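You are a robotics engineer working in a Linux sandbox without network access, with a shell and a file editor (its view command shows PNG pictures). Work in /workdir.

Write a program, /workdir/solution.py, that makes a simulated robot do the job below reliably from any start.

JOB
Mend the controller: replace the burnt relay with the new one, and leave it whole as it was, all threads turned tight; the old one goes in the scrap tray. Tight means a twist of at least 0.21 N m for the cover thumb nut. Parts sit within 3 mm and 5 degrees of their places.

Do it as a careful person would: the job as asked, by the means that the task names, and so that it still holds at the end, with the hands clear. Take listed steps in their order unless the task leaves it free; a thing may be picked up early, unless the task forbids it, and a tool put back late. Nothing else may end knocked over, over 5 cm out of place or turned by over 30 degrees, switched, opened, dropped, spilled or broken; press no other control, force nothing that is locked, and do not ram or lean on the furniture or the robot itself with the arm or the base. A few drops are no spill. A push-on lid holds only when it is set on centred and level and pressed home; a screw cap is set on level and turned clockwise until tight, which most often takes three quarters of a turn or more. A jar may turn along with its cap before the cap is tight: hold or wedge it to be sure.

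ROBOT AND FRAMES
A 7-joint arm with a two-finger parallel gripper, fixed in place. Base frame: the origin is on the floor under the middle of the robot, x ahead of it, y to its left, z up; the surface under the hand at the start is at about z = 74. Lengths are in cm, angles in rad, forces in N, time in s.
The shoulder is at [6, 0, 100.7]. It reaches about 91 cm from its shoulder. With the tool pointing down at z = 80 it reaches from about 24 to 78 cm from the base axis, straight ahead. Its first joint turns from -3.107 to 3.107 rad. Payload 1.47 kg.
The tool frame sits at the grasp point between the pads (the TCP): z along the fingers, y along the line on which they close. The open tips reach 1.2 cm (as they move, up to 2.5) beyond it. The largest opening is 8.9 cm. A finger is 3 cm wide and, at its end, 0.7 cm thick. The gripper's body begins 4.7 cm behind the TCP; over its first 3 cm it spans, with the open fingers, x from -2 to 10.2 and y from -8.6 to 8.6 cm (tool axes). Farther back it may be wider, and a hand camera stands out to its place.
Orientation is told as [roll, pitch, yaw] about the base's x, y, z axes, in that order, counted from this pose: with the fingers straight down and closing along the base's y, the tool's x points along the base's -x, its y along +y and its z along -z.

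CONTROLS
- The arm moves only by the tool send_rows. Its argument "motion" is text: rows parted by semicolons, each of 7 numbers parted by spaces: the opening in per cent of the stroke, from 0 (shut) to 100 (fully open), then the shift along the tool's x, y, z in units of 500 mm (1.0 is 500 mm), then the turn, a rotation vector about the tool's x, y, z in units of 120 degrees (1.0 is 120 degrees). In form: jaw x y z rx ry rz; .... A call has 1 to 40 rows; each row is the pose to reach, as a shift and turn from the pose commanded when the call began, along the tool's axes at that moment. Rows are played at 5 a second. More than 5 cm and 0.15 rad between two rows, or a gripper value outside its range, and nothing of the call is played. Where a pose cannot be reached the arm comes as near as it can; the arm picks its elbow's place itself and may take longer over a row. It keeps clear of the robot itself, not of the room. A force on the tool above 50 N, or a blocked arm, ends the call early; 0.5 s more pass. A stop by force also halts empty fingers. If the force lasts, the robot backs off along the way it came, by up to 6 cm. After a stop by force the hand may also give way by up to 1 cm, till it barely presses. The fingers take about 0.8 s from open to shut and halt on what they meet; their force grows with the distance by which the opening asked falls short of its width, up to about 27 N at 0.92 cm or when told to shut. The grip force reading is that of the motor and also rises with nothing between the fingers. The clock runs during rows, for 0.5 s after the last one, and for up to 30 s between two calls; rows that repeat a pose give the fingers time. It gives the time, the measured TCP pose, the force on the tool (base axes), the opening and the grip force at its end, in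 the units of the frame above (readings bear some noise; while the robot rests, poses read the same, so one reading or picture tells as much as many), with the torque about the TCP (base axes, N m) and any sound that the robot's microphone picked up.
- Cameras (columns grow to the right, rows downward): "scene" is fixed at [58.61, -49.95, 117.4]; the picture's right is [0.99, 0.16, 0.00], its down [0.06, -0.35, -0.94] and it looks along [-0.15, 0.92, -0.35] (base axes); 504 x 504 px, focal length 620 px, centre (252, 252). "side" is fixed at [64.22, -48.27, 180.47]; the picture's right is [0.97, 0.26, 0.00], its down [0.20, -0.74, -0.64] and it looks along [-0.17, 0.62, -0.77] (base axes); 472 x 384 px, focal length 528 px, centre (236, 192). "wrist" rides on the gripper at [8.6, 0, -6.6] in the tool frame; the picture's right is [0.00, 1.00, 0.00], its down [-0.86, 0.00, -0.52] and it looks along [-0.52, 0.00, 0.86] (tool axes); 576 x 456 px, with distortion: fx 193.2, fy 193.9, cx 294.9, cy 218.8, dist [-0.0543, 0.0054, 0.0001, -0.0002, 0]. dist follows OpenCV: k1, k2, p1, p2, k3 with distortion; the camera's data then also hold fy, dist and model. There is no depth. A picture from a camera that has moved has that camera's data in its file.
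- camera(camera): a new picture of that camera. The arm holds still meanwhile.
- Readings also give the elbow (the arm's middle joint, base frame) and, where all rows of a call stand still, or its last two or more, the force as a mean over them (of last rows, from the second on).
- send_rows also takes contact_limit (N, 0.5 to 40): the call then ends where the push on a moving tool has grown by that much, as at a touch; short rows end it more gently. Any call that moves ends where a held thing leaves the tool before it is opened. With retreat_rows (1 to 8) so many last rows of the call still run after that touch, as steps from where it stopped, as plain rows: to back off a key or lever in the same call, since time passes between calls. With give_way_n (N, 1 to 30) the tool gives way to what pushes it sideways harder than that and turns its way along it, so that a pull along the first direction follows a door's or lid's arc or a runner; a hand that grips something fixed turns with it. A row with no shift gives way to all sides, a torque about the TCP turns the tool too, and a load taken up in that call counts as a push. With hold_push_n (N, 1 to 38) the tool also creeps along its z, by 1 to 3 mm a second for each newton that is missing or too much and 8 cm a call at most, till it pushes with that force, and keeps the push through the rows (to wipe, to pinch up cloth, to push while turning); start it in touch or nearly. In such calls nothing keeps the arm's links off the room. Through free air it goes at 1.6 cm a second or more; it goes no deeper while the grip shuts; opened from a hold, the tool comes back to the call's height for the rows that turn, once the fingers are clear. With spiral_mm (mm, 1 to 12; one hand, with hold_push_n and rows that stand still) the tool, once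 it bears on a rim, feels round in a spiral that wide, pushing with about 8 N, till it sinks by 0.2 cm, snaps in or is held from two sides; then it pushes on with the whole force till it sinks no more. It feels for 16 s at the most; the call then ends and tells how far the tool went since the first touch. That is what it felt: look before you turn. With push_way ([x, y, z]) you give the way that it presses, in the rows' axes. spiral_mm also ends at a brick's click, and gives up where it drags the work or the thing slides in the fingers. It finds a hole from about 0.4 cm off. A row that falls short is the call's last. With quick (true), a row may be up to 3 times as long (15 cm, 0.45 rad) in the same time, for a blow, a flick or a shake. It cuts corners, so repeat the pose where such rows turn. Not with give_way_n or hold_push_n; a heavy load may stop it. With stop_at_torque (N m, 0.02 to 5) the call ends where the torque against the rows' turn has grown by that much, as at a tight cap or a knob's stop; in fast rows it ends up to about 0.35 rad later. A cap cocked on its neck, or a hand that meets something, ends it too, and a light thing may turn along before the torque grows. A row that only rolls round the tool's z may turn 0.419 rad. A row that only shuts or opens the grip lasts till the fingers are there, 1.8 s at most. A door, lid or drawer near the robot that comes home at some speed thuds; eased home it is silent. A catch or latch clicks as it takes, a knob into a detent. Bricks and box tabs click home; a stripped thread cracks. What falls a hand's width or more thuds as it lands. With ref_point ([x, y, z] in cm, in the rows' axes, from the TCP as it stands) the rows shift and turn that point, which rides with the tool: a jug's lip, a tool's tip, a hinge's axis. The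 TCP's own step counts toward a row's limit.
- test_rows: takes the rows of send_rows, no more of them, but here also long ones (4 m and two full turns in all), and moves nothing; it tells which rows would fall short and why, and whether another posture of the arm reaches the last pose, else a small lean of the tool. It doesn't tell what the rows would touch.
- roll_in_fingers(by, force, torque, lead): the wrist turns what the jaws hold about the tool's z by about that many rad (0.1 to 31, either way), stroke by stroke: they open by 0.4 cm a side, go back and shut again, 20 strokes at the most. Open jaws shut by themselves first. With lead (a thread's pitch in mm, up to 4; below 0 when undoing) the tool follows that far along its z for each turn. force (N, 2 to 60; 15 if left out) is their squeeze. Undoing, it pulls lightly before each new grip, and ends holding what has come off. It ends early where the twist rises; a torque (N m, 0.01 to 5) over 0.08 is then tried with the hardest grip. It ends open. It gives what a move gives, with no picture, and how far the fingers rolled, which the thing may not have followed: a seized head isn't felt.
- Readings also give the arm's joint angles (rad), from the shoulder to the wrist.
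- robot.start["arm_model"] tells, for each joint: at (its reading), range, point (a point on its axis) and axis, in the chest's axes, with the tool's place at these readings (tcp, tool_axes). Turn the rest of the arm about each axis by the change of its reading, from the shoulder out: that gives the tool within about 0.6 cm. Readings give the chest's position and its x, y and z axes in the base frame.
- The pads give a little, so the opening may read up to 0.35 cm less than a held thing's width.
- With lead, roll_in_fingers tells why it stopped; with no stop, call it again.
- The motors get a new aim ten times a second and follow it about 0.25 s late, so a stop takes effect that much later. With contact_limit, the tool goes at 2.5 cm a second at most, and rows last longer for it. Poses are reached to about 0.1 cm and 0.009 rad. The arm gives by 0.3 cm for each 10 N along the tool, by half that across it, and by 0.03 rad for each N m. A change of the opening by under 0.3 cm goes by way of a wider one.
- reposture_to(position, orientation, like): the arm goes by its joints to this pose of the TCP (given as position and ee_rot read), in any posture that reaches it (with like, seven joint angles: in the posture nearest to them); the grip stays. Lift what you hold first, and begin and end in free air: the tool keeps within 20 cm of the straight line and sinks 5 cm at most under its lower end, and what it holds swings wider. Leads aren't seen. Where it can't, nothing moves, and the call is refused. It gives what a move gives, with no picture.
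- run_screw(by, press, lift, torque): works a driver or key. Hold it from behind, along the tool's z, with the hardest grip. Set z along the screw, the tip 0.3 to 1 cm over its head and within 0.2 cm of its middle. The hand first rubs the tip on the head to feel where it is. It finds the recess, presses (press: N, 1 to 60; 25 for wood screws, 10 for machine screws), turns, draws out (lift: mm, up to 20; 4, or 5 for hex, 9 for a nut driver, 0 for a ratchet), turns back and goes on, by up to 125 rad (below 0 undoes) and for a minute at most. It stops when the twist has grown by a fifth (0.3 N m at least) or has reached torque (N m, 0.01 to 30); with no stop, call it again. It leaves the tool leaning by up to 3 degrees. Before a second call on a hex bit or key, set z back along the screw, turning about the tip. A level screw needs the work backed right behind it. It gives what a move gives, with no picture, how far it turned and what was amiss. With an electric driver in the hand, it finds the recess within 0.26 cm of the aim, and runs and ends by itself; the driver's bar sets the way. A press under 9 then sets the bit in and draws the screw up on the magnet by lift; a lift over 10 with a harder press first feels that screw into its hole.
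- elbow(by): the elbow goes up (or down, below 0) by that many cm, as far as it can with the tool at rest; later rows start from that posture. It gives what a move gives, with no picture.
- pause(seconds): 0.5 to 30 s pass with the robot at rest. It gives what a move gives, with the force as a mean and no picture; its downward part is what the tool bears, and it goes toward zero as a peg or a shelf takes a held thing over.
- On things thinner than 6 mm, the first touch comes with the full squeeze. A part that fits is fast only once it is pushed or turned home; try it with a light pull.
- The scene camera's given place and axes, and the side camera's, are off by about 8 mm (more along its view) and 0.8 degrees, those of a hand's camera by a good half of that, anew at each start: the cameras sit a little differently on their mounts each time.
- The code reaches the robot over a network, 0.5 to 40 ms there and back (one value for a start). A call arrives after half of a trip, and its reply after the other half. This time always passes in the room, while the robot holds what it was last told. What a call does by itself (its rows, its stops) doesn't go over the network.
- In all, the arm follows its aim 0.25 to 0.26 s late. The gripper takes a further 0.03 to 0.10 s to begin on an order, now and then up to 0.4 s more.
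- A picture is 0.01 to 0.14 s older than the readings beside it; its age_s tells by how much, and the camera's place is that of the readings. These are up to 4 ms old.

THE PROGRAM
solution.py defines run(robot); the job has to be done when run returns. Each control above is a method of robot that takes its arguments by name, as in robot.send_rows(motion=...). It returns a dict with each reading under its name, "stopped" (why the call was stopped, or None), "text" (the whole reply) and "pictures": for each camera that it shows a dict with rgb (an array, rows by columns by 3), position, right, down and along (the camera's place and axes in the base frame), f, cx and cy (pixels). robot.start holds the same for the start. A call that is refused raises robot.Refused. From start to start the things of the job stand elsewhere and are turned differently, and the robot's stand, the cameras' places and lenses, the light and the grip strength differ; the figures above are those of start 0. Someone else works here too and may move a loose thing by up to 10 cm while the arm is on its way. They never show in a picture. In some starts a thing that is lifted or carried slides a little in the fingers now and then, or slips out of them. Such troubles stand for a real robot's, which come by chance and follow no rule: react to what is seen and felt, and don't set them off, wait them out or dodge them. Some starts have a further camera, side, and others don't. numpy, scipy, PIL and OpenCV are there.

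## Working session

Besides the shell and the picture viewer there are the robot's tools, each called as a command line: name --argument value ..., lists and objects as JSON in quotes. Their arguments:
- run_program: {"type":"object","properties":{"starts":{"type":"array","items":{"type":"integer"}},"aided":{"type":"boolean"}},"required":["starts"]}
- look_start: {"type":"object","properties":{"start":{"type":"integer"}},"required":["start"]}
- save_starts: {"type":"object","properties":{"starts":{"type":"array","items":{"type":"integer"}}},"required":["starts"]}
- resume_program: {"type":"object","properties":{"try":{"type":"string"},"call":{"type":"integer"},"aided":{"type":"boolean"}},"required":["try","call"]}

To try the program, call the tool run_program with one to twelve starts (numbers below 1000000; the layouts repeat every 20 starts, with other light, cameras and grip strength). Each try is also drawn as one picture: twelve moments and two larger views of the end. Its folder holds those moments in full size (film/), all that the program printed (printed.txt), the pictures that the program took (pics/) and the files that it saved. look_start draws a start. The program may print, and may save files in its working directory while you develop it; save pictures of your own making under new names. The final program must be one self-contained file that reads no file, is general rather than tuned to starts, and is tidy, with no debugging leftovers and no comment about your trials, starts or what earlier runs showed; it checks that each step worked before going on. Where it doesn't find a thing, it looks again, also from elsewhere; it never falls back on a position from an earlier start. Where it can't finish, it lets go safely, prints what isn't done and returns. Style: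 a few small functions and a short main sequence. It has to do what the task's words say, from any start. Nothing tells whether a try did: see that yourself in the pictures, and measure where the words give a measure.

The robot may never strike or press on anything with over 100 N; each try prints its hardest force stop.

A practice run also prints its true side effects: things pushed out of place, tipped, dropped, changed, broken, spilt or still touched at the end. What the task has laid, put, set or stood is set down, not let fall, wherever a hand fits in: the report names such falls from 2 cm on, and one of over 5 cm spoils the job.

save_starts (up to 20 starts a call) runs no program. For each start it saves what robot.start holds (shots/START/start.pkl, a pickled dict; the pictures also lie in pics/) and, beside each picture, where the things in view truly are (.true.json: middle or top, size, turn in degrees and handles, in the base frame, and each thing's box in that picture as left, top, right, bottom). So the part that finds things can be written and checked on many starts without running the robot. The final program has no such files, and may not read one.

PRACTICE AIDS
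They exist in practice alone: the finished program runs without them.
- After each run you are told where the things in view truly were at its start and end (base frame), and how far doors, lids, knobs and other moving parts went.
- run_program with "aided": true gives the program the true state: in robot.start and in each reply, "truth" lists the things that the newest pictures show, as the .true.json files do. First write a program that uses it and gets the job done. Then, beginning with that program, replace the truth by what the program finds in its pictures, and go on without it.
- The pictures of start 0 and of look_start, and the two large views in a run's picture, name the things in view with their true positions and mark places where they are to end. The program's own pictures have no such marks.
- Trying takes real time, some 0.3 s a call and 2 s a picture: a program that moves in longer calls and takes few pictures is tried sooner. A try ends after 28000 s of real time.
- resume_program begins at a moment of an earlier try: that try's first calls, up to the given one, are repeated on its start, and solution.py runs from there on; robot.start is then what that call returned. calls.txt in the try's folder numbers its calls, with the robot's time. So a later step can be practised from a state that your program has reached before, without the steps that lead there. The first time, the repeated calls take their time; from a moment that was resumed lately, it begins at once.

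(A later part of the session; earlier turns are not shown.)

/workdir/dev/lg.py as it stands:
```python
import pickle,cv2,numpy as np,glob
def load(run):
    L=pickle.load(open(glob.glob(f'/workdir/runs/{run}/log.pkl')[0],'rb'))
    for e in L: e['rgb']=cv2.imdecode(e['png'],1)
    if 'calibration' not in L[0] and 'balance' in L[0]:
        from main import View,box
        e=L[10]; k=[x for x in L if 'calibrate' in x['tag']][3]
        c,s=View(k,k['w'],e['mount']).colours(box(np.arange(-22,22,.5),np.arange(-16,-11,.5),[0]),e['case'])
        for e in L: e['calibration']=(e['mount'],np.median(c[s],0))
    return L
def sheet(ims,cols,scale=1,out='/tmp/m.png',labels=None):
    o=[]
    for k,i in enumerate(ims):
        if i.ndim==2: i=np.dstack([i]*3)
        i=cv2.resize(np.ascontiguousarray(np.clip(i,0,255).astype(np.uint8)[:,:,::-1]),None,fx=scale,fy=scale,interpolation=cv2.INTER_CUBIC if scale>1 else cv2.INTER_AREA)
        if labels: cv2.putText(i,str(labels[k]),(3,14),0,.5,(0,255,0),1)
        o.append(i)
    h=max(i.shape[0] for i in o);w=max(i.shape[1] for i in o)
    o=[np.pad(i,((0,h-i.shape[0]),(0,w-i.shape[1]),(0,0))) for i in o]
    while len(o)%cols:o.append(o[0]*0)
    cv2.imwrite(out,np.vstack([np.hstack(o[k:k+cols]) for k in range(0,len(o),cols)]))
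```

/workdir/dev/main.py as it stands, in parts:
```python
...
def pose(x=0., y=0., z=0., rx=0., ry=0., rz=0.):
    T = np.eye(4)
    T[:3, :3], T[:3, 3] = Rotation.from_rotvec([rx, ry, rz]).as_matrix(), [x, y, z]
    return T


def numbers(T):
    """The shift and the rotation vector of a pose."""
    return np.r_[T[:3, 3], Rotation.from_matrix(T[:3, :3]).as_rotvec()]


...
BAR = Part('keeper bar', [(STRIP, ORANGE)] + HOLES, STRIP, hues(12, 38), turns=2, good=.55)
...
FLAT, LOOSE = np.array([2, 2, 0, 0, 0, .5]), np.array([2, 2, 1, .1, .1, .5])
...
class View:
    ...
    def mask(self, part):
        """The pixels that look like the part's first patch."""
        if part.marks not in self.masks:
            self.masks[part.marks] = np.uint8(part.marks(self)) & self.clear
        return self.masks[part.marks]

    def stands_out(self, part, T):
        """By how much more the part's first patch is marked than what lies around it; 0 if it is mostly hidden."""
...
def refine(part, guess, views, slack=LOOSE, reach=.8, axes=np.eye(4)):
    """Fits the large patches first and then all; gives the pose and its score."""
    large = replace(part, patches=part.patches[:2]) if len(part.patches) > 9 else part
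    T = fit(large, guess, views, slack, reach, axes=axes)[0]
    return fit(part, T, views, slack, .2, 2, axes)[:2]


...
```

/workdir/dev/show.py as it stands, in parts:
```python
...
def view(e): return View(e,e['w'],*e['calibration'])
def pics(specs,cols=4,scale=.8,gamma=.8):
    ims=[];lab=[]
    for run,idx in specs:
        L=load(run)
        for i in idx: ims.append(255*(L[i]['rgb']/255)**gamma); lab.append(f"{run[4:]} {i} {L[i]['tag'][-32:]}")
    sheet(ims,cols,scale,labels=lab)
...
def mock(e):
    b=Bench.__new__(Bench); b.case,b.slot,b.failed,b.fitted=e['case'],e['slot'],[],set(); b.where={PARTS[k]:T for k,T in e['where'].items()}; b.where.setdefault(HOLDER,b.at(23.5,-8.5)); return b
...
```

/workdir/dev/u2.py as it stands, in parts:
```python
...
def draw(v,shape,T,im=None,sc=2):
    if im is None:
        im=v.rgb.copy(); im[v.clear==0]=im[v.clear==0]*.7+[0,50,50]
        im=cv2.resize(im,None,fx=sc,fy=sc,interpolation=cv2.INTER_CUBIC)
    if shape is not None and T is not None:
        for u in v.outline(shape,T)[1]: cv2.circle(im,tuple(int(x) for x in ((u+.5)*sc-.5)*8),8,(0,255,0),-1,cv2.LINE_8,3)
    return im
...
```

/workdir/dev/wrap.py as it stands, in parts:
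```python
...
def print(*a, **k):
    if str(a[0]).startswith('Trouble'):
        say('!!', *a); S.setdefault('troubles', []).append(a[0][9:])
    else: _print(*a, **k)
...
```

```bash
cd /workdir/dev; sed -n 760,1200p main.py; cat wrap.py; cat mk.sh
```

```text
        self.let_go()

    def lift(self, part):
        """Lifts the part that is in the fingers off its place."""
        self.arm.holding, self.part = self.arm.width, part
        self.fitted.discard(part)
        if self.arm.rise(2.5, .5, contact_limit=30):
            self.arm.fingers(self.arm.width + 1.6)
            raise Retry(f'the {part.name} is caught')

    def take(self, part, lean=0.):
        self.grasp(part, lean)
        self.lift(part)

    def has_slid(self):
        """Looks how the part sits in the fingers, and tells whether that has changed."""
        part, tool, view = self.part, self.arm.tool, self.look()
        long, look, before = part in LONG, part if part.turns else DIM_NUT, tool @ self.held
        clear = long or part is RELAY           # of the dark parts only a slide along the fingers can be seen
        slack = np.array([1, .1, 1, .005, .2, .02] if clear else [.01, .1, 1, .005, .005, .005])
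        slides = box((0, -2.5, 2.5, -5, 5) if long else [0], (0, .7, 1.4), (0, -.25, .25) if clear else [0])
        kept, score = refine(look, before, [view], slack * [.03, .3, .03, 1, .02, 1], .15, tool)
        fits = [refine(look, tool @ pose(x, 0, z, ry=turn) @ self.held, [view], slack, 1.5 if long else .6, tool) for x, z, turn in slides]
        slid, better = max(fits, key=lambda found: found[1])
        self.scores = score, better
        if better > max(score + .15, look.good):
            kept = slid
        elif clear and score < .33:
            raise Retry(f'the {part.name} has swung round in the fingers')
        if long or part.apart(kept, before) > .25:
            self.held = inv(tool) @ kept
        return part.apart(kept, before) > .25

    def carry(self, targets):
        """Brings the held part over the handiest of these poses, and gives that pose."""
        for _ in range(3):
            target = self.choose([(T @ inv(self.held), self.arm.width, 0) for T in targets], self.part)[0] @ self.held
            self.travel(target @ inv(self.held))
            if not self.has_slid():
                break
        return target

    def lower(self, target, beyond=.8):
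        """Lowers the held part onto the target till it touches; gives how far above the target it then is."""
        arm, goal = self.arm, target @ inv(self.held)
        if not arm.move(pose(z=2.8) @ goal, .6, contact_limit=4):
            arm.settle(pose(z=2.8) @ goal, 10 * (self.part in LONG))
            arm.rise(goal[2, 3] - beyond - arm.tool[2, 3], .25, contact_limit=3.5)
        return (arm.tool - goal)[2, 3]

    def release(self, target):
        self.where[self.part] = target
        self.let_go()
        self.part = None

    def put(self, targets):
        """Sets the held part down by touch, in the handiest of these poses."""
        for _ in range(3):
            target = self.carry(targets)
            if self.lower(target, 2) < 2:
                return self.release(target)
            self.arm.rise(3, .5)
        raise Retry(f'the {self.part.name} does not go down')

    def seat(self, targets, push):
        """Lowers the held part into its seat, and feels for the way in if it is held up."""
        arm = self.arm
        for _ in range(4):
            target = self.carry(targets)
            if self.lower(target) < .3:
                return self.release(target)
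            self.has_slid()
            *aside, height = (arm.tool @ self.held - target)[:3, 3]
            if norm(aside) < .5 and height < 2.3:
                arm.play(np.zeros((3, 6)), hold_push_n=push, spiral_mm=4)
                if norm((arm.tool @ self.held - target)[:3, 3]) < .5 or 'snap' in arm.text:
                    return self.release(target)
            if arm.rise(3, .5, contact_limit=12):       # it has jammed: pulling on would drag the case along
                self.release(arm.tool @ self.held)
                break
        raise Retry(f'the {self.part.name} does not go into its seat')

    def let_go(self):
        """Opens the fingers and lifts them clear."""
        self.arm.fingers(self.arm.opening or self.arm.width + 1.4)
        self.arm.rise(3, .6)
        self.travel(self.arm.tool)

    def confirm(self, part, target):
        """Whether the part is seen at the target; if it is not at once, it is searched for."""
        seen, score = refine(part, target, [self.look()], FLAT, .4)
        if score < part.good or part.apart(seen, target) > .3:
            seen = self.find(part)
        self.where[part] = seen
        return part.apart(seen, target) < .45

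    def free_place(self, part):
        """A bare piece of table for the part, as near to its parking place as there is one."""
        size = np.ptp(part.corners, axis=0) / 2 + (1 if part in LONG else 2.5)
        patch = box(*(np.linspace(-s, s, int(2 * s) + 1) for s in size[:2]), [0])
        for shift in sorted(box(range(-16, 17), range(-8, 9), [0]), key=norm):
            place = self.at(*shift[:2] + PARKING[part])
            room = min(gaps(block, moved(inv(T) @ place, patch)).min() for T, block in self.others(part))
            if room > 1 and gaps(patch, moved(inv(place), self.clutter)).min() > .5:
                return place
        raise Retry(f'there is no room for the {part.name}')

    def lay_aside(self):
        """Sets the held part down on the table."""
        self.put(resting(self.part, DOWN @ self.held, self.free_place(self.part)))


# ---------------------------------------------------------------- the steps of the job

def find_controller(bench):
    """Finds the controller with the fixed cameras, else with the hand's, and calibrates that one on it."""
    arm, cameras = bench.arm, bench.robot.start['pictures']
    arm.rise(max(0, TABLE + 31 - arm.tool[2, 3]))

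    def views():
        yield from (View(bench.robot.camera(camera=name)['pictures'][name]) for name in cameras if name != 'wrist')
        for azimuth in (.8, .2, -.4, 1.4, -1):
            arm.move(pose(rz=azimuth) @ pose(48, 0, TABLE + 33, rz=np.pi) @ DOWN)
            yield bench.look()

    def in_reach(T):
        return 25 < norm(T[:2, 3]) < 85 and abs(T[2, 3] - TABLE) < 4

    for view in views():
        rough = detect(ROUGHLY, [view], [TABLE], in_reach, LOOSE)[0]
        if rough is not None:
            arm.move(pose(*rough[:2, 3], TABLE, rz=heading(rough)) @ pose(0, -8, 31, rz=-QUARTER) @ DOWN)
            near = detect(ROUGHLY, [bench.look()], [TABLE], in_reach, LOOSE)[0]
            if near is not None:
                return calibrate(bench, pose(*near[:2, 3], TABLE, rz=heading(near)))
    raise Retry('the controller is not to be seen')


def calibrate(bench, case):
    bench.case, pictures, mount = case, [], np.eye(4)
    for x, y, z, facing, lean in ((-8, -7, 20, -1, 0), (8, -7, 20, -1, 0), (5, 0, 17, 0, -.25), (4, -4, 24, 0, .2), (2, 0, 16, -2, .45)):
        bench.travel(bench.at(x, y, z, rz=facing * QUARTER) @ DOWN @ pose(ry=lean))
        pictures.append(bench.picture())
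    for part, reach in ((replace(CONTROLLER, patches=CONTROLLER.patches[:2]), 2), (CONTROLLER, .2)):
        views = [View(picture, bench.arm.width, mount) for picture in pictures]
        case, score, correction = fit(part, case, views, np.array([1, 1, 1, 0, 0, .05]), reach, lens_slack=np.repeat([.5, .01], 3))
        mount = mount @ correction
    if score < CONTROLLER.good:
        raise Retry('the pictures of the controller disagree')
    colours, seen = views[3].colours(box(np.arange(-22, 22, .5), np.arange(-16, -11, .5), [0]), case)
    bench.case, bench.calibration = case, (mount, np.median(colours[seen], 0))
    bench.where = {COVER: bench.at(z=RIM), BAR: bench.at(z=BAR_Z)}
    bench.where.update({nut: bench.at(side * STUD_X, 0, LID) for side, nut in NUTS.items()})
    bench.fitted = set(bench.where)


def survey(bench):
    """Maps the bare table, and notes where the new relay and the scrap tray are."""
    views = [bench.look_from(x, y, 24) for x, y in LOOKOUTS[:3]]
    grid = np.mgrid[-55:56, -28:14, 0:1].transpose(1, 2, 3, 0)[:, :, 0]
    bare = np.zeros(grid.shape[:2], np.uint8)
    for view in views:
        colours, seen = view.colours(grid.reshape(-1, 3), bench.case)
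        grey = (np.ptp(colours, axis=1) < .3 * colours.max(1) + 8) & (colours.max(1) < 1.6 * np.median(colours[seen]))
        bare |= (grey & seen).reshape(bare.shape)
    bench.clutter = moved(bench.case, grid[cv2.morphologyEx(bare, cv2.MORPH_CLOSE, np.ones((2, 2))) == 0])
    for part, view in itertools.product((TRAY, RELAY, HOLDER), views[::-1]):
        T = None if part in bench.where else bench.spot(part, [view])
        if T is not None:
            bench.where[part] = T


def unscrew(bench, nut):
    """Turns a nut, stroke by stroke, till it comes off its stud."""
    arm = bench.arm
    bench.grasp(nut)
    arm.regrip(STROKE)
    arm.roll(STROKE - .2, PITCH, rate=.1)
    for stroke in range(16):
        arm.roll(-STROKE, PITCH)
        if stroke >= 5 and arm.comes_off():
            return bench.lift(nut)
        arm.regrip(STROKE)
    raise Retry(f'the {nut.name} does not come off')


def take_off(bench, part):
    """Takes a part off the controller and lays it on the table."""
    if part in bench.fitted and not part.turns:
        unscrew(bench, part)
    else:
        bench.take(part)
    bench.lay_aside()
    bench.confirm(part, bench.where[part])
    if moved(inv(bench.case) @ bench.where[part], part.corners)[:, 2].max() > np.ptp(part.corners[:, 2]) + 1:
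        raise Retry(f'the {part.name} does not lie on the table')


def scrap(bench):
    """Pulls the relay that is not blue, and sets it down in the scrap tray."""
    if bench.slot is None:
        view = bench.measure_case()[0]
        tops = [view.colours(box([x - .8, x, x + .8], [-1, 0, 1], [RELAY_Z + 5]), bench.case)[0].mean(0) for x in SLOT_XS]
        bench.slot = SLOT_XS[np.argmin([(top[2] - top[0]) / top.sum() for top in tops])]
        bench.where[BURNT] = bench.at(bench.slot, 0, RELAY_Z)
        bench.fitted.add(BURNT)
    tray = bench.find(TRAY)
    if bench.misses > 3 and bench.floor(BURNT, bench.find(BURNT)) == TRAY_FLOOR:
        return                                  # it has fallen in, and lies where the fingers get no hold of it
    bench.take(BURNT)
    for _ in range(4):
        targets = resting(BURNT, DOWN @ bench.held, tray @ pose(z=TRAY_FLOOR))
        bench.carry(targets)
        seen, score = refine(TRAY, tray, [bench.look()], FLAT, 1.5)
        if score > .7 * TRAY.good and TRAY.apart(seen, tray) < 1.5:
            break
        tray = bench.find(TRAY)
    bench.put(targets)
    bench.confirm(BURNT, bench.where[BURNT])
    bench.find(TRAY)
    if bench.floor(BURNT, bench.where[BURNT]) != TRAY_FLOOR:
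        raise Retry('the burnt relay is not in the tray')


def stand_up(bench):
    """Gives the held relay a quarter turn towards standing on its pins, where a leaning hand has room."""
    place = bench.free_place(RELAY)
    options = [(*grip, T) for T in resting(RELAY, DOWN @ bench.held, place) for grip in bench.grips(RELAY, T, LEAN)]
    bench.put([bench.choose(options, RELAY)[3]])
    bench.take(RELAY, LEAN)
    bench.put(resting(RELAY, DOWN @ pose(ry=LEAN - QUARTER) @ bench.held, place))


def take_squarely(bench, part):
    """Takes a part; till it stands upright in the middle of the fingers, it is set down and taken again."""
    for _ in range(6):
        bench.take(part)
        up, aside = -bench.held[2, :3], moved(bench.held, part.hold[0])[0] + 1.5 * (part is BAR)
        if up[2] > .99 and abs(aside) < (1 if part.turns else .3):
            return
        if part is RELAY and up[2] < .5 and abs(up).max() > .95:
            stand_up(bench)
        else:
            bench.lay_aside()
    raise Retry(f'the {part.name} does not sit well in the fingers')


def plug_in(bench):
    """Plugs the new relay into the empty socket and presses it home with the fingertips."""
    arm = bench.arm
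    bench.measure_case()
    take_squarely(bench, RELAY)
    bench.seat([bench.at(bench.slot, 0, RELAY_Z, rz=turn) for turn in (0, np.pi)], 20)
    arm.fingers(1)
    home = pose(*bench.at(bench.slot, 0, RELAY_Z + 5 + TIP)[:3, 3], rz=heading(arm.tool)) @ DOWN
    arm.move(pose(z=2) @ home)
    arm.rise(-3, .2, contact_limit=14)
    height = arm.tool[2, 3] - home[2, 3]
    arm.rise(5)
    if abs(height) > .4:
        raise Retry('the new relay is not home')
    bench.fitted.add(RELAY)


def put_back(bench, part, height):
    """Puts the bar or the cover back over the studs."""
    bench.measure_case()
    take_squarely(bench, part)
    bench.seat([bench.at(z=height)], 8)
    if not bench.confirm(part, bench.where[part]):
        raise Retry(f'the {part.name} does not sit in its place')
    bench.fitted.add(part)


def start_nut(bench, side):
    """Sets a nut on its stud and turns it till the thread holds it."""
    arm, nut = bench.arm, NUTS[side]
    bench.measure_case()
    stud, score = refine(STUD, bench.at(side * STUD_X, 0, STUD_TOP), [bench.look_from(side * STUD_X, 0, 14)], FLAT, .3)
    if score < STUD.good:
        stud = bench.at(side * STUD_X, 0, STUD_TOP)
    take_squarely(bench, nut)
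    held = bench.held
    for tries in range(4):
        bench.carry(resting(nut, DOWN @ held, stud))
        if nut.apart(held, bench.held) > .25:
            raise Retry(f'the {nut.name} has slid in the fingers')
        arm.roll(-STROKE)
        bench.lower(pose(*stud[:3, 3], rz=heading(arm.tool)) @ DOWN @ pose(*-bench.held[:3, 3]) @ bench.held)
        if tries:
            arm.play(np.zeros((3, 6)), hold_push_n=4, spiral_mm=3)
        arm.rise(-.1)
        arm.roll(STROKE, PITCH, stop_at_torque=.12)
        if not arm.comes_off():
            bench.where[nut], bench.part = pose(*stud[:2, 3], (arm.tool @ bench.held)[2, 3]), None
            return bench.fitted.add(nut)
    raise Retry(f'the {nut.name} does not take the thread')


def screw_on(bench, side):
    """Screws a nut down onto the cover and turns it tight."""
    arm, nut = bench.arm, NUTS[side]
    if nut in bench.fitted:
        bench.grasp(nut)
    else:
        start_nut(bench, side)
    for _ in range(14):
        arm.regrip(-STROKE)
        if arm.roll(STROKE, PITCH, stop_at_torque=.12):
            break
    arm.note(bench.robot.roll_in_fingers(by=6, lead=1, torque=.3))
    tight, seated = 'twist' in arm.text, bench.at(side * STUD_X, 0, LID)
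    bench.let_go()
    bench.fitted.discard(nut)
    down = bench.confirm(nut, seated)
    if norm((bench.where[nut] - seated)[:2, 3]) < .8:
        bench.fitted.add(nut)
    if not (tight and down):
        raise Retry(f'the {nut.name} is not tight on the cover')


def recover(bench):
    """Sets down whatever is still held, on the spot if it will not go to its parking place, and brings the hand up."""
    arm = bench.arm
    for set_down in (bench.lay_aside, bench.lay_aside, lambda: arm.rise(-25, .5, contact_limit=4)):
        if arm.holding:
            tried(bench, set_down)
    if bench.part:                              # it will be sought under the hand first
        T = arm.tool @ bench.held
        bench.where[bench.part], bench.part = pose(z=bench.case[2, 3] - moved(T, bench.part.corners)[:, 2].min()) @ T, None
    bench.let_go()
    arm.rise(max(0, bench.case[2, 3] + 21 - arm.tool[2, 3]))


def tried(bench, action):
    """Runs an action, and tells whether it went without trouble."""
    try:
        action()
        return True
    except (Retry, bench.robot.Refused) as trouble:
        print(f'Trouble: {trouble}')
        return False


def attempt(bench, step, *args):
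    """Runs a step till it works, 14 times at the most."""
    bench.failed, bench.misses = [], 0
    for _ in range(14):
        tried(bench, bench.unwind)
        if tried(bench, lambda: step(bench, *args)):
            return True
        tried(bench, lambda: recover(bench))
    return False


STEPS = [('find the controller', find_controller),
         ('look over the table', survey),
         ('take off the right nut', take_off, NUTS[1]),
         ('take off the left nut', take_off, NUTS[-1]),
         ('take off the cover', take_off, COVER),
         ('take out the keeper bar', take_off, BAR),
         ('put the burnt relay in the scrap tray', scrap),
         ('plug in the new relay', plug_in),
         ('put the keeper bar back', put_back, BAR, BAR_Z),
         ('put the cover back', put_back, COVER, RIM),
         ('screw on the right nut', screw_on, 1),
         ('screw on the left nut', screw_on, -1)]


def run(robot):
    bench = Bench(robot)
    for k, (_, *step) in enumerate(STEPS):
        if not attempt(bench, *step):
            print('Not done:', '; '.join(name for name, *_ in STEPS[k:]))
            return
    bench.arm.rise(10)
    print('The controller is mended.')


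# ================================================================ DEV WRAPPER
import pickle, time, traceback, sys
np.set_printoptions(precision=2, suppress=True, linewidth=200)
_print = print
def print(*a, **k):
    if str(a[0]).startswith('Trouble'):
        say('!!', *a); S.setdefault('troubles', []).append(a[0][9:])
    else: _print(*a, **k)
TRACE = open('trace.txt', 'w'); LOG = []; S = dict(truth={}, t=0, bench=None)
NAMES = {'cover': 'controller cover', 'keeper bar': 'keeper bar', 'new relay': 'relay', 'burnt relay': 'burnt relay', 'scrap tray': 'scrap tray',
         'wooden holder': 'holder', 'right thumb nut': 'cover thumb nut', 'left thumb nut': 'cover thumb nut'}
HALF = {'holder': 1.1, 'controller cover': 1.35, 'keeper bar': .4, 'relay': 2.5, 'burnt relay': 2.5, 'scrap tray': .4, 'cover thumb nut': .7}
SKIP = ('mean force','t','position','ee_rot','ft_force','moment','gripper_width','finger_force','joint angles','elbow','chest position','chest axes',"joints allow a turn about the tool's z of")
def say(*a): print(f"{S['t']:7.1f}", *a, file=TRACE, flush=True)
def loc(T): return numbers(inv(S['bench'].case) @ T) if S['bench'] else numbers(T)
def versus(part, T):
    name = NAMES.get(part.name); ts = [t for t in S['truth'] if t['name'] == name]
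    if T is None or not ts: return 'none' if T is None else 'no truth'
    c = moved(T, [0, 0, HALF[name]]) - [0, 0, S['bench'].case[2, 3] - 74]
    t = min(ts, key=lambda t: norm(c - t.get('centre', t.get('top'))))
    e = S['bench'].case[:3, :3].T @ (c - t.get('centre', t.get('top')))
    return f"ERR {e} yaw {(np.degrees(np.arctan2(T[1, 0], T[0, 0])) - t['yaw'] + 90) % 180 - 90:.1f} tilt {np.degrees(np.arccos(np.clip(T[2, 2], -1, 1))):.0f}/{t.get('tilt')}"
def inject(r, kw):
    b = S['bench']
    if S.get('drop') is None or not b.arm.holding: return
    rows = kw['motion'].split('; '); p = np.array([[0, 0, 0]] + [[float(x) * 50 for x in row.split()[1:4]] for row in rows])
    gone = norm(np.diff(p, axis=0), axis=1).cumsum()
    if gone[-1] <= S['drop']:
        S['drop'] -= gone[-1]; return
    k = int(np.argmax(gone > S['drop'])); S['drop'] = None; w = (b.arm.holding + 1.2) / .089
    say('!! INJECTED DROP', b.part.name, loc(b.arm.tool @ pose(*p[k + 1]))[:3])
    r.send_rows(**dict(kw, motion='; '.join(rows[:k] + [f'{w} ' + row.split(' ', 1)[1] for row in rows[k:]])))
    r.send_rows(motion=f'{w} 0 0 -.04 0 0 0; {w} 0 0 -.08 0 0 0')
    return r.send_rows(motion='0 0 0 0 0 0 0; 0 0 0 0 0 0 0')
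def redrop(bench, part):
    arm, rng = bench.arm, S['rng']
    if part is BURNT and bench.slot is None:
        bench.slot = 0; bench.where[BURNT] = bench.at(0, 0, RELAY_Z); bench.fitted.add(BURNT)
    bench.take(part) if part in RELAYS else take_squarely(bench, part)
    say('!! TAKEN', part.name)
    home = {COVER: bench.at(z=RIM), BAR: bench.at(z=BAR_Z), NUTS[1]: bench.at(STUD_X, 0, LID), NUTS[-1]: bench.at(-STUD_X, 0, LID)}.get(part, bench.at(z=RELAY_Z + 2.5 * (bench.held[2, 2] > -.9)))
    away = bench.where[TRAY] if part is BURNT else bench.free_place(part)
    def hover(place):
        ts = resting(part, DOWN @ bench.held, place)
        return bench.choose([(T @ inv(bench.held), arm.width, 0) for T in ts], part)[0]
    ends = [home, away] if rng.random() < .65 else [away, home]
    goal = hover(ends[0]); bench.travel(goal); arm.move(pose(z=2.8) @ goal, .6, contact_limit=4)
    S['drop'] = rng.uniform(0, 24) + (ends[0] is away) * (15 if part in LONG else 8)
    try:
        for k in range(1, 9): bench.travel(hover(ends[k % 2]))
    except Retry as e:
        S['drop'] = None
        if 'slipped' not in str(e): raise
        recover(bench)
class Spy:
    def __init__(s, r): s.r, s.start, s.Refused = r, r.start, r.Refused
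    def __getattr__(s, name):
        def call(**kw):
            if time.time() - S['t0'] > CAP: raise SystemExit('cap')
            d = inject(s.r, kw) if name == 'send_rows' else None
            d = d or getattr(s.r, name)(**kw)
            if 'truth' in d: S['truth'] = d['truth']
            who = [f.name for f in traceback.extract_stack()[:-1] if f.name not in ('call', 'wrapped', 'run', '<module>', 'attempt', 'play', '<genexpr>', 'picture', 'tried', '<lambda>')]
            who = who[who.index('_job') + 1:] if '_job' in who else who
            if name == 'camera':
                c = dict(d['pictures'][kw['camera']]); b = S['bench']
                c['png'] = cv2.imencode('.png', np.ascontiguousarray(c.pop('rgb')))[1]
                LOG.append(dict(c, tag='>'.join(who), cam=kw['camera'], p=b.arm.tool[:3, 3], R=b.arm.tool[:3, :3], w=b.arm.width, truth=S['truth'], t=S['t'],
                                case=b.case, calibration=b.calibration, held=b.held, part=b.part and b.part.name, slot=b.slot, where={p.name: T for p, T in b.where.items()}))
                say('   PIC', len(LOG) - 1, '>'.join(who))
            elif name == 'test_rows':
                if 'every row is in reach' not in d['text']: say('   test_rows', d['text'][:150].replace('\n', ' '))
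            else:
                S['t'] = d['t']; T = pose(*d['position'], *Rotation.from_euler('xyz', d['ee_rot']).as_rotvec())
                say('  ', '>'.join(who[1:]), name if name != 'send_rows' else '', {k: v for k, v in kw.items() if k != 'motion'} or '', loc(T), 'F', d['ft_force'], 'Mz', d['moment'][2], 'w', d['gripper_width'], 'q', np.array(d['joint angles'])[[2, 4, 5, 6]],
                    [l[:90] for l in d['text'].split('\n') if l.split(':')[0] not in SKIP] or '')
            return d
        return call
def hook(cls, name, after):
    f = getattr(cls, name)
    def wrapped(self, *a, **k):
        t0 = time.process_time()
        try: r = f(self, *a, **k)
        except Retry as e:
            say('!!', name, e); raise
        say('*', name, after(self, r, *a), f'cpu {time.process_time() - t0:.1f}')
        return r
    setattr(cls, name, wrapped)
def case_err(b):
    ts = [t for t in S['truth'] if t['name'] == 'kiln controller']
    return ts and f"ERR {b.case[:3, 3] - ts[0]['centre'] + [0, 0, 4.2]} yaw {np.degrees(heading(b.case)) - ts[0]['yaw']:.2f}"
hook(Bench, 'spot', lambda b, r, part, *a: f"{part.name} {None if r is None else loc(r)} {versus(part, r)}")
hook(Bench, 'find', lambda b, r, part: f"{part.name} {loc(r)} {versus(part, r)}")
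hook(Bench, 'measure_case', lambda b, r: case_err(b))
hook(Bench, 'has_slid', lambda b, r: f"{r} {np.array(b.scores)} {b.part.name} held {numbers(inv(DOWN) @ b.held)} {versus(b.part, b.arm.tool @ b.held)}")
hook(Bench, 'confirm', lambda b, r, part, T: f"{r} {part.name} {loc(b.where[part])} {versus(part, b.where[part])}")
hook(Bench, 'free_place', lambda b, r, part: f"{part.name} {loc(r)}")
hook(Bench, 'lower', lambda b, r, *a: round(r, 2))
hook(Bench, 'grasp', lambda b, r, part, *a: f"{part.name} held {numbers(inv(DOWN) @ b.held)}")
_init = Bench.__init__
def init(self, robot): _init(self, robot); S['bench'] = self
Bench.__init__ = init
_attempt, _run = attempt, run
def attempt(bench, step, *args):
    say('=====', step.__name__, [getattr(a, 'name', a) for a in args], case_err(bench))
    def _job(): return _attempt(bench, step, *args)
    ok = _job()
    say('=====', 'OK' if ok else 'FAILED')
    if not ok: print('FAILED', step.__name__, [getattr(a, 'name', a) for a in args], round(S['t']))
    return ok
def run(robot):
    t0 = S['t0'] = time.time(); S['rng'] = np.random.default_rng(int(abs(sum(robot.start['position'])) * 1000 + robot.start['pictures']['wrist']['rgb'].sum()))
    del STEPS[DROPS.get('last', 99):]
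    for part, at in ((RELAY, 7), (BURNT, 6), (BAR, 6), (COVER, 5), (NUTS[1], 3)):
        if DROPS.get(part.name):
            STEPS[at:at] = [('drop', redrop, part)] * DROPS[part.name] + [('again', take_off, part)] * (part not in (RELAY, BURNT))
    try: _run(Spy(robot))
    except SystemExit: print('CAP')
    finally:
        b = S['bench']; pickle.dump(LOG, open('log.pkl', 'wb')); np.save('clutter.npy', moved(inv(b.case), b.clutter) if b.clutter is not None else [])
        print('sim', S['t'], 'wall', round(time.time() - t0), 'pics', len(LOG), {k[:40]: S['troubles'].count(k) for k in dict.fromkeys(S.get('troubles', []))})
#!/bin/bash
# usage: mk.sh CAP 'DROPS dict'
cd /workdir/dev; (cat main.py wrap.py; echo "CAP = ${1:-900}"; echo "DROPS = ${2:-dict()}") > ../solution.py; python -c "import ast;ast.parse(open('../solution.py').read())"
```

```bash
cd /workdir/dev; cp main.py main_v6.py; cat show.py; cat tl.sh; ls ../runs | tail -30; grep -n "PIC 6[0-9] \|spot keeper\|INJECTED" ../runs/022_start46/trace.txt | cut -c1-200 | sed -n 1,70p
```

```text
import sys
from u2 import *
def view(e): return View(e,e['w'],*e['calibration'])
def pics(specs,cols=4,scale=.8,gamma=.8):
    ims=[];lab=[]
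    for run,idx in specs:
        L=load(run)
        for i in idx: ims.append(255*(L[i]['rgb']/255)**gamma); lab.append(f"{run[4:]} {i} {L[i]['tag'][-32:]}")
    sheet(ims,cols,scale,labels=lab)
PARTS={p.name:p for p in (COVER,HOLDER,BAR,RELAY,BURNT,TRAY,*NUTS.values())}
def mock(e):
    b=Bench.__new__(Bench); b.case,b.slot,b.failed,b.fitted=e['case'],e['slot'],[],set(); b.where={PARTS[k]:T for k,T in e['where'].items()}; b.where.setdefault(HOLDER,b.at(23.5,-8.5)); return b
def crop(v,part,T,c,r=90,sc=2):
    u=v.pixels(np.array([c],float),np.eye(4))[0].clip(0,[575,455]).astype(int)*sc; r*=sc
    v2=View.__new__(View); v2.__dict__.update(v.__dict__); v2.rgb=255*(v.rgb.clip(0)/255)**.65
    return np.pad(draw(v2,part,T,sc=sc),((r,r),(r,r),(0,0)))[u[1]:u[1]+2*r,u[0]:u[0]+2*r]
#!/bin/bash
# usage: tl.sh run t0 t1 [pattern]  -- condensed trace
awk -v a=$2 -v b=$3 '$1>=a && $1<=b' /workdir/runs/$1/trace.txt | grep -E "${4:-!! [TI]|\* (find|grasp|lower|has_slid|confirm)|stopped in|fingers .*w|hold_push}" | grep -v "let_go>fingers" | sed -E 's/take_squarely>//; s/take>//; s/F \[.*Mz [-0-9.]+ //; s/ q \[[^]]*\]//; s/cpu.*//; s/: the force on the tool.*//; s/\{.contact_limit.: ([0-9.]+)\}//; s/ +/ /g; s/ relay//' | cut -c1-150
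019_start28
019_start36
019_start38
019_start39
020_start20
020_start38
021_start29
021_start30
021_start31
021_start32
021_start33
021_start34
021_start35
021_start37
021_start40
021_start41
021_start42
021_start43
022_start44
022_start45
022_start46
022_start47
022_start48
022_start49
022_start50
022_start51
022_start52
022_start53
022_start54
022_start55
135:  184.5 !! INJECTED DROP right thumb nut [ -2.98 -14.13  15.17]
163:  220.5 !! INJECTED DROP right thumb nut [ 6.11 -4.69 15.17]
343:  462.2 !! INJECTED DROP cover [-2.47 -0.   13.83]
427:  571.0 * spot keeper bar [-32.03 -13.46   0.    -0.     0.    -0.01] ERR [-0.    0.04  0.  ] yaw -0.3 tilt 0/0 cpu 0.1
453:  597.1 * spot keeper bar [-31.92 -13.16   0.     0.     0.    -0.01] ERR [-0.04  0.06  0.  ] yaw 0.2 tilt 0/0 cpu 0.1
471:  619.1 !! INJECTED DROP keeper bar [-6.1  -1.91 12.35]
484:  634.7 * spot keeper bar None none cpu 1.6
485:  634.7    PIC 60 redrop>take_squarely>take>grasp>find>look
486:  634.7 * spot keeper bar None none cpu 1.9
488:  641.6    PIC 61 redrop>take_squarely>take>grasp>find>look_from>look
489:  641.6 * spot keeper bar None none cpu 3.0
491:  646.8    PIC 62 redrop>take_squarely>take>grasp>find>look_from>look
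492:  646.8 * spot keeper bar [-3.1  -3.58  4.6   0.14  0.21 -0.18] ERR [ 0.09  0.14 -0.42] yaw -0.6 tilt 14/14 cpu 3.0
494:  653.2    PIC 63 redrop>take_squarely>take>grasp>find>inspect>look_from>look
496:  656.5    PIC 64 redrop>take_squarely>take>grasp>find>inspect>look_from>look
497:  656.5 * spot keeper bar None none cpu 4.9
498:  656.5    PIC 65 redrop>take_squarely>take>grasp>find>look
499:  656.5 * spot keeper bar [  1.72 -17.55   7.12   0.22   0.43  -1.34] ERR [  4.9  -13.92   2.08] yaw -70.3 tilt 25/14 cpu 3.7
502:  668.6    PIC 66 redrop>take_squarely>take>grasp>find>inspect>look
504:  670.2    PIC 67 redrop>take_squarely>take>grasp>find>inspect>look
505:  670.2 * spot keeper bar None none cpu 3.4
506:  670.2    PIC 68 redrop>take_squarely>take>grasp>find>look
507:  670.2 * spot keeper bar None none cpu 2.8
509:  679.0    PIC 69 redrop>take_squarely>take>grasp>find>look_from>look
510:  679.0 * spot keeper bar [-3.8  -3.58  5.52 -0.01  0.26 -0.16] ERR [-0.58  0.2   0.51] yaw -0.6 tilt 15/14 cpu 4.0
515:  689.8 * spot keeper bar None none cpu 5.1
517:  689.8 * spot keeper bar [  2.38 -21.65   3.83   0.36   0.12  -1.39] ERR [  5.44 -17.99  -1.19] yaw -69.7 tilt 20/14 cpu 3.8
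522:  702.6 * spot keeper bar None none cpu 1.3
524:  702.6 * spot keeper bar None none cpu 1.2
527:  706.7 * spot keeper bar None none cpu 3.0
530:  711.2 * spot keeper bar None none cpu 3.5
533:  716.6 * spot keeper bar None none cpu 2.5
536:  720.8 * spot keeper bar None none cpu 3.3
539:  725.9 * spot keeper bar None none cpu 2.6
542:  732.9 * spot keeper bar [ 20.36 -10.01   3.76   0.11   0.38  -0.06] ERR [23.62 -6.28 -1.28] yaw 6.7 tilt 23/14 cpu 2.6
547:  741.0 * spot keeper bar None none cpu 3.5
549:  741.0 * spot keeper bar None none cpu 3.3
552:  750.4 * spot keeper bar None none cpu 3.3
555:  755.4 * spot keeper bar [-4.04 -3.48  4.29 -0.22  0.37 -0.09] ERR [-0.78  0.38 -0.74] yaw 1.1 tilt 25/14 cpu 4.2
560:  764.7 * spot keeper bar None none cpu 5.4
562:  764.7 * spot keeper bar None none cpu 3.8
565:  777.4 * spot keeper bar None none cpu 3.3
568:  782.4 * spot keeper bar None none cpu 4.1
571:  788.4 * spot keeper bar None none cpu 2.3
574:  792.2 * spot keeper bar None none cpu 2.0
577:  796.0 * spot keeper bar None none cpu 1.3
590:  810.3 * spot keeper bar None none cpu 5.1
592:  810.3 * spot keeper bar None none cpu 3.8
595:  821.0 * spot keeper bar [-2.89 -3.65  5.04  0.32  0.29 -0.19] ERR [ 0.32 -0.   -0.  ] yaw 0.5 tilt 24/14 cpu 2.8
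600:  830.6 * spot keeper bar None none cpu 4.7
602:  830.6 * spot keeper bar None none cpu 3.6
605:  840.6 * spot keeper bar [-3.15 -3.68  5.85 -0.26  0.33 -0.14] ERR [0.09 0.19 0.82] yaw -1.7 tilt 24/14 cpu 3.5
610:  850.8 * spot keeper bar [-3.2  -3.88  5.05 -0.12  0.26 -0.15] ERR [ 0.02 -0.05  0.03] yaw -0.5 tilt 16/14 cpu 5.3
627:  876.2 * spot keeper bar None none cpu 4.8
629:  876.2 * spot keeper bar [  1.47 -16.26   8.09   0.32   0.37  -1.36] ERR [  4.61 -12.65   3.05] yaw -70.2 tilt 26/14 cpu 3.9
635:  890.0 * spot keeper bar None none cpu 3.3
637:  890.0 * spot keeper bar None none cpu 2.8
640:  897.5 * spot keeper bar [-3.08 -3.8   4.99 -0.01  0.28 -0.15] ERR [ 0.14 -0.02 -0.02] yaw 0.0 tilt 16/14 cpu 3.3
645:  907.5 * spot keeper bar [-3.19 -3.83  5.01 -0.07  0.26 -0.15] ERR [ 0.02 -0.03 -0.  ] yaw -0.6 tilt 15/14 cpu 4.9
678:  957.1 * spot keeper bar [-31.98 -13.43   0.    -0.     0.    -0.01] ERR [-0.02 -0.    0.  ] yaw -0.4 tilt 0/0 cpu 0.2
695:  975.2 !! INJECTED DROP keeper bar [-10.61  -3.87  12.33]
708:  992.1 * spot keeper bar None none cpu 4.5
710:  992.1 * spot keeper bar None none cpu 3.7
713: 1001.9 * spot keeper bar None none cpu 3.3
716: 1006.8 * spot keeper bar None none cpu 2.7
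719: 1011.2 * spot keeper bar None none cpu 2.8
725: 1020.5 * spot keeper bar [-9.35 -4.88  6.87  0.09  0.33 -0.02] ERR [-0.66 -0.07  0.85] yaw 0.5 tilt 20/19 cpu 3.3
730: 1030.5 * spot keeper bar None none cpu 3.4
732: 1030.5 * spot keeper bar None none cpu 2.6
735: 1039.4 * spot keeper bar None none cpu 3.6
```

```bash
cd /workdir/dev; export OMP_NUM_THREADS=1; cat u2.py | head -60; cat > a.py <<'E'
from show import *
pics([('022_start46',[62,63,64,65])],2,1.3)
E
python a.py
```

```text
import pickle,time,json,glob,sys
import numpy as np
from main import *
from lg import *
np.set_printoptions(precision=3,suppress=True,linewidth=170)
STARTS=[0,2,3,4,5,7,8,9,11,13,16,18]
def tr(e,name,near=None):
    c=[t for t in e['truth'] if t['name']==name]
    if not c: return None
    return c[0] if near is None else min(c,key=lambda t:norm(np.array(t.get('centre',t.get('top')))-near))
def draw(v,shape,T,im=None,sc=2):
    if im is None:
        im=v.rgb.copy(); im[v.clear==0]=im[v.clear==0]*.7+[0,50,50]
        im=cv2.resize(im,None,fx=sc,fy=sc,interpolation=cv2.INTER_CUBIC)
    if shape is not None and T is not None:
        for u in v.outline(shape,T)[1]: cv2.circle(im,tuple(int(x) for x in ((u+.5)*sc-.5)*8),8,(0,255,0),-1,cv2.LINE_8,3)
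    return im
def tool(e):
    T=np.eye(4); T[:3,:3]=e['R']; T[:3,3]=e['p']; return T
if __name__=='__main__':
  M={}
  for s in STARTS:
    L=load(f'009_start{s}'); t=tr(L[0],'controller cover')
    T0=pose(*t['centre'][:2],74,0,0,np.radians(t['yaw']))
    t0=time.time()
    case=detect(CONTROLLER,[View(L[0],L[0]['w'])],[TABLE],lambda T: abs(T[2, 3] - TABLE) < 4)
    print(numbers(inv(T0)@case),round(time.time()-t0,2),end=' ')
    case=pose(*case[:2,3],TABLE,rz=heading(case))
    mount = np.eye(4)
    for part, reach in ((replace(CONTROLLER, patches=CONTROLLER.patches[:2]), 2), (CONTROLLER, .2)):
        views = [View(e, e['w'], mount) for e in L[:4]]
        case, score, correction = fit(part, case, views, np.array([1, 1, 1, 0, 0, .05]), reach, lens_slack=np.repeat([.5, .01], 3))
        mount = mount @ correction
    colours, seen = views[0].colours(box(np.arange(-22, 22, .5), np.arange(-16, -11, .5), [0]), case)
    grey = np.median(colours[seen], 0)
    M[s]=(mount,case,grey.mean()/grey)
    print(s,numbers(inv(T0)@case)[[0,1,2,5]],round(score,2),grey,round(time.time()-t0,2))
  pickle.dump(M,open('mounts.pkl','wb'))
```

View /tmp/m.png

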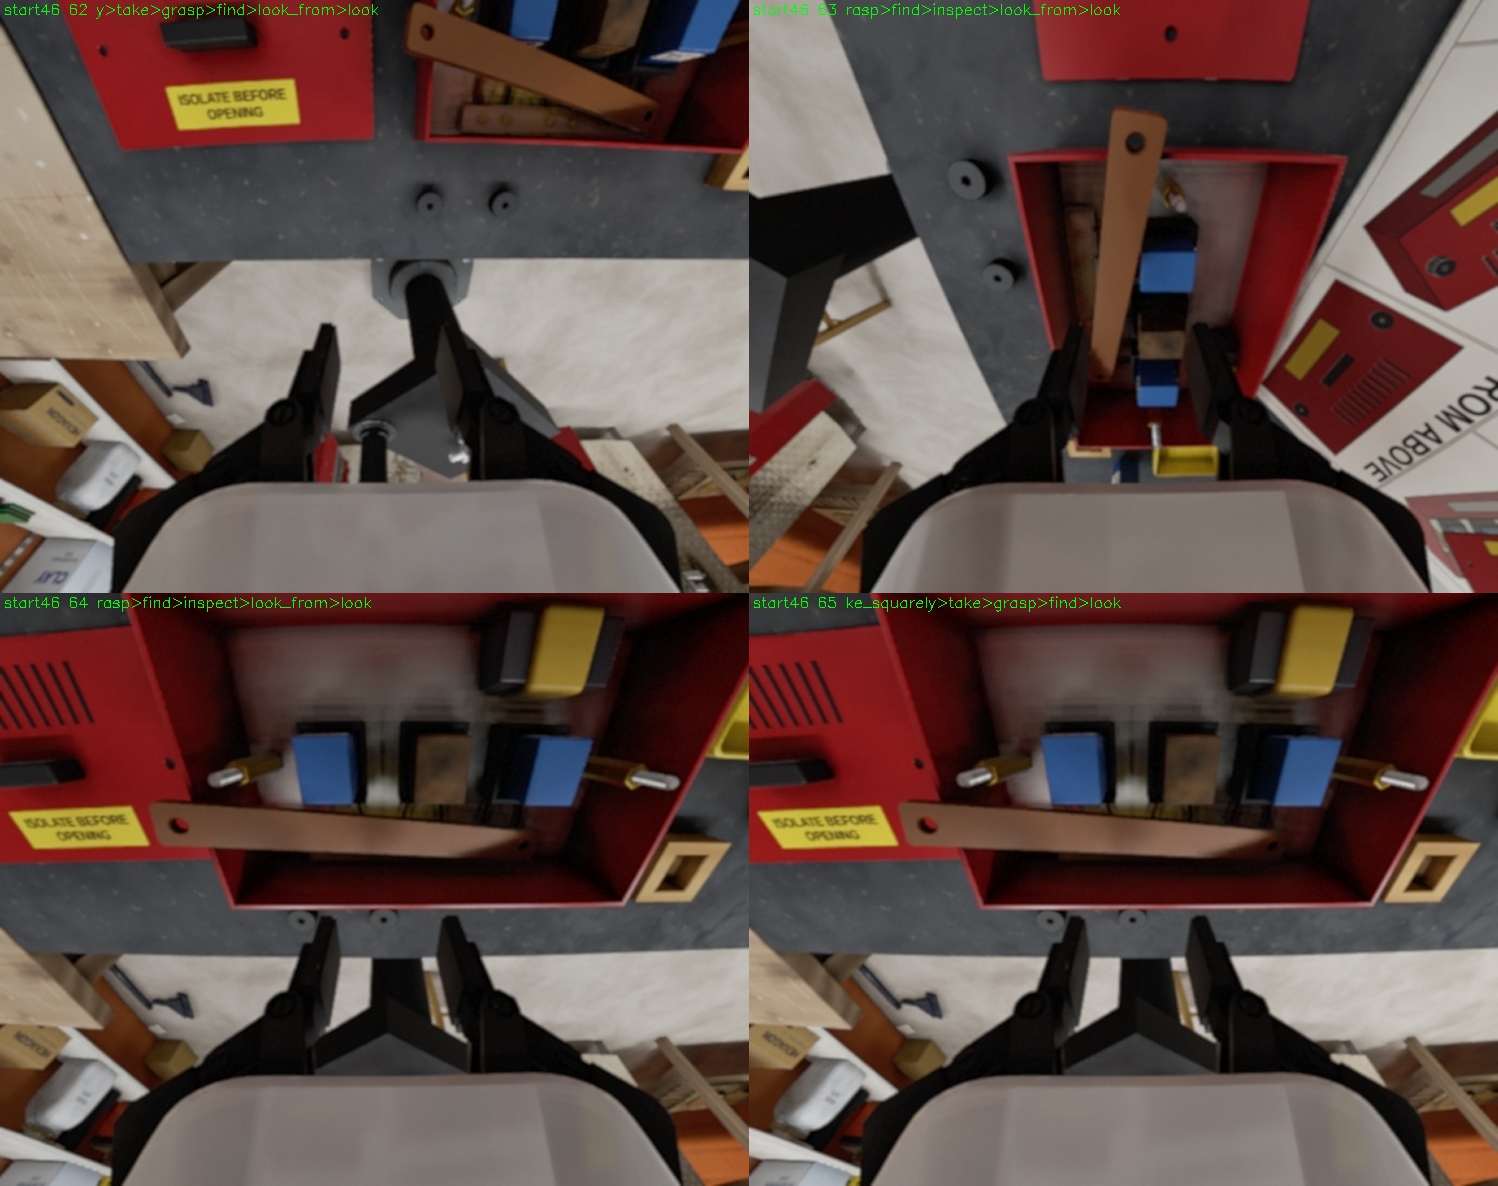

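```bash
cd /workdir/dev; export OMP_NUM_THREADS=1; cat > a.py <<'E'
from show import *
L=load('022_start46')
b=mock(L[63])
T0=b.case@pose(-3.19,-3.83,5.01,-0.07,0.26,-0.15)
vs=[view(L[63]),view(L[64])]
T,s=refine(BAR,T0,vs,LOOSE,.8)
print(numbers(inv(b.case)@T),s,[v.stands_out(BAR,T) for v in vs],[refine(BAR,T,[v],LOOSE*.01,.2)[1] for v in vs])
T1=b.where[BAR]
T2,s=refine(BAR,T1,vs,LOOSE,2)
print(numbers(inv(b.case)@T2),s,[v.stands_out(BAR,T2) for v in vs])
ims=[draw(v,BAR,T) for v in vs]+[np.dstack([cv2.resize(v.mask(BAR)*255,None,fx=2,fy=2)]*3) for v in vs]
sheet(ims,2,.65)
E
python a.py
```

```text
[-3.207 -3.862  5.013 -0.08   0.255 -0.153] 0.5483918161180157 [np.float64(0.44850200437375276), np.float64(0.6320773721923327)] [np.float64(0.6195317632691777), np.float64(0.5299705559188106)]
[-3.22  -3.636  5.293  0.17   0.253 -0.182] 0.5241994588791106 [np.float64(0.5257197784976728), np.float64(0.5882594548275782)]
```

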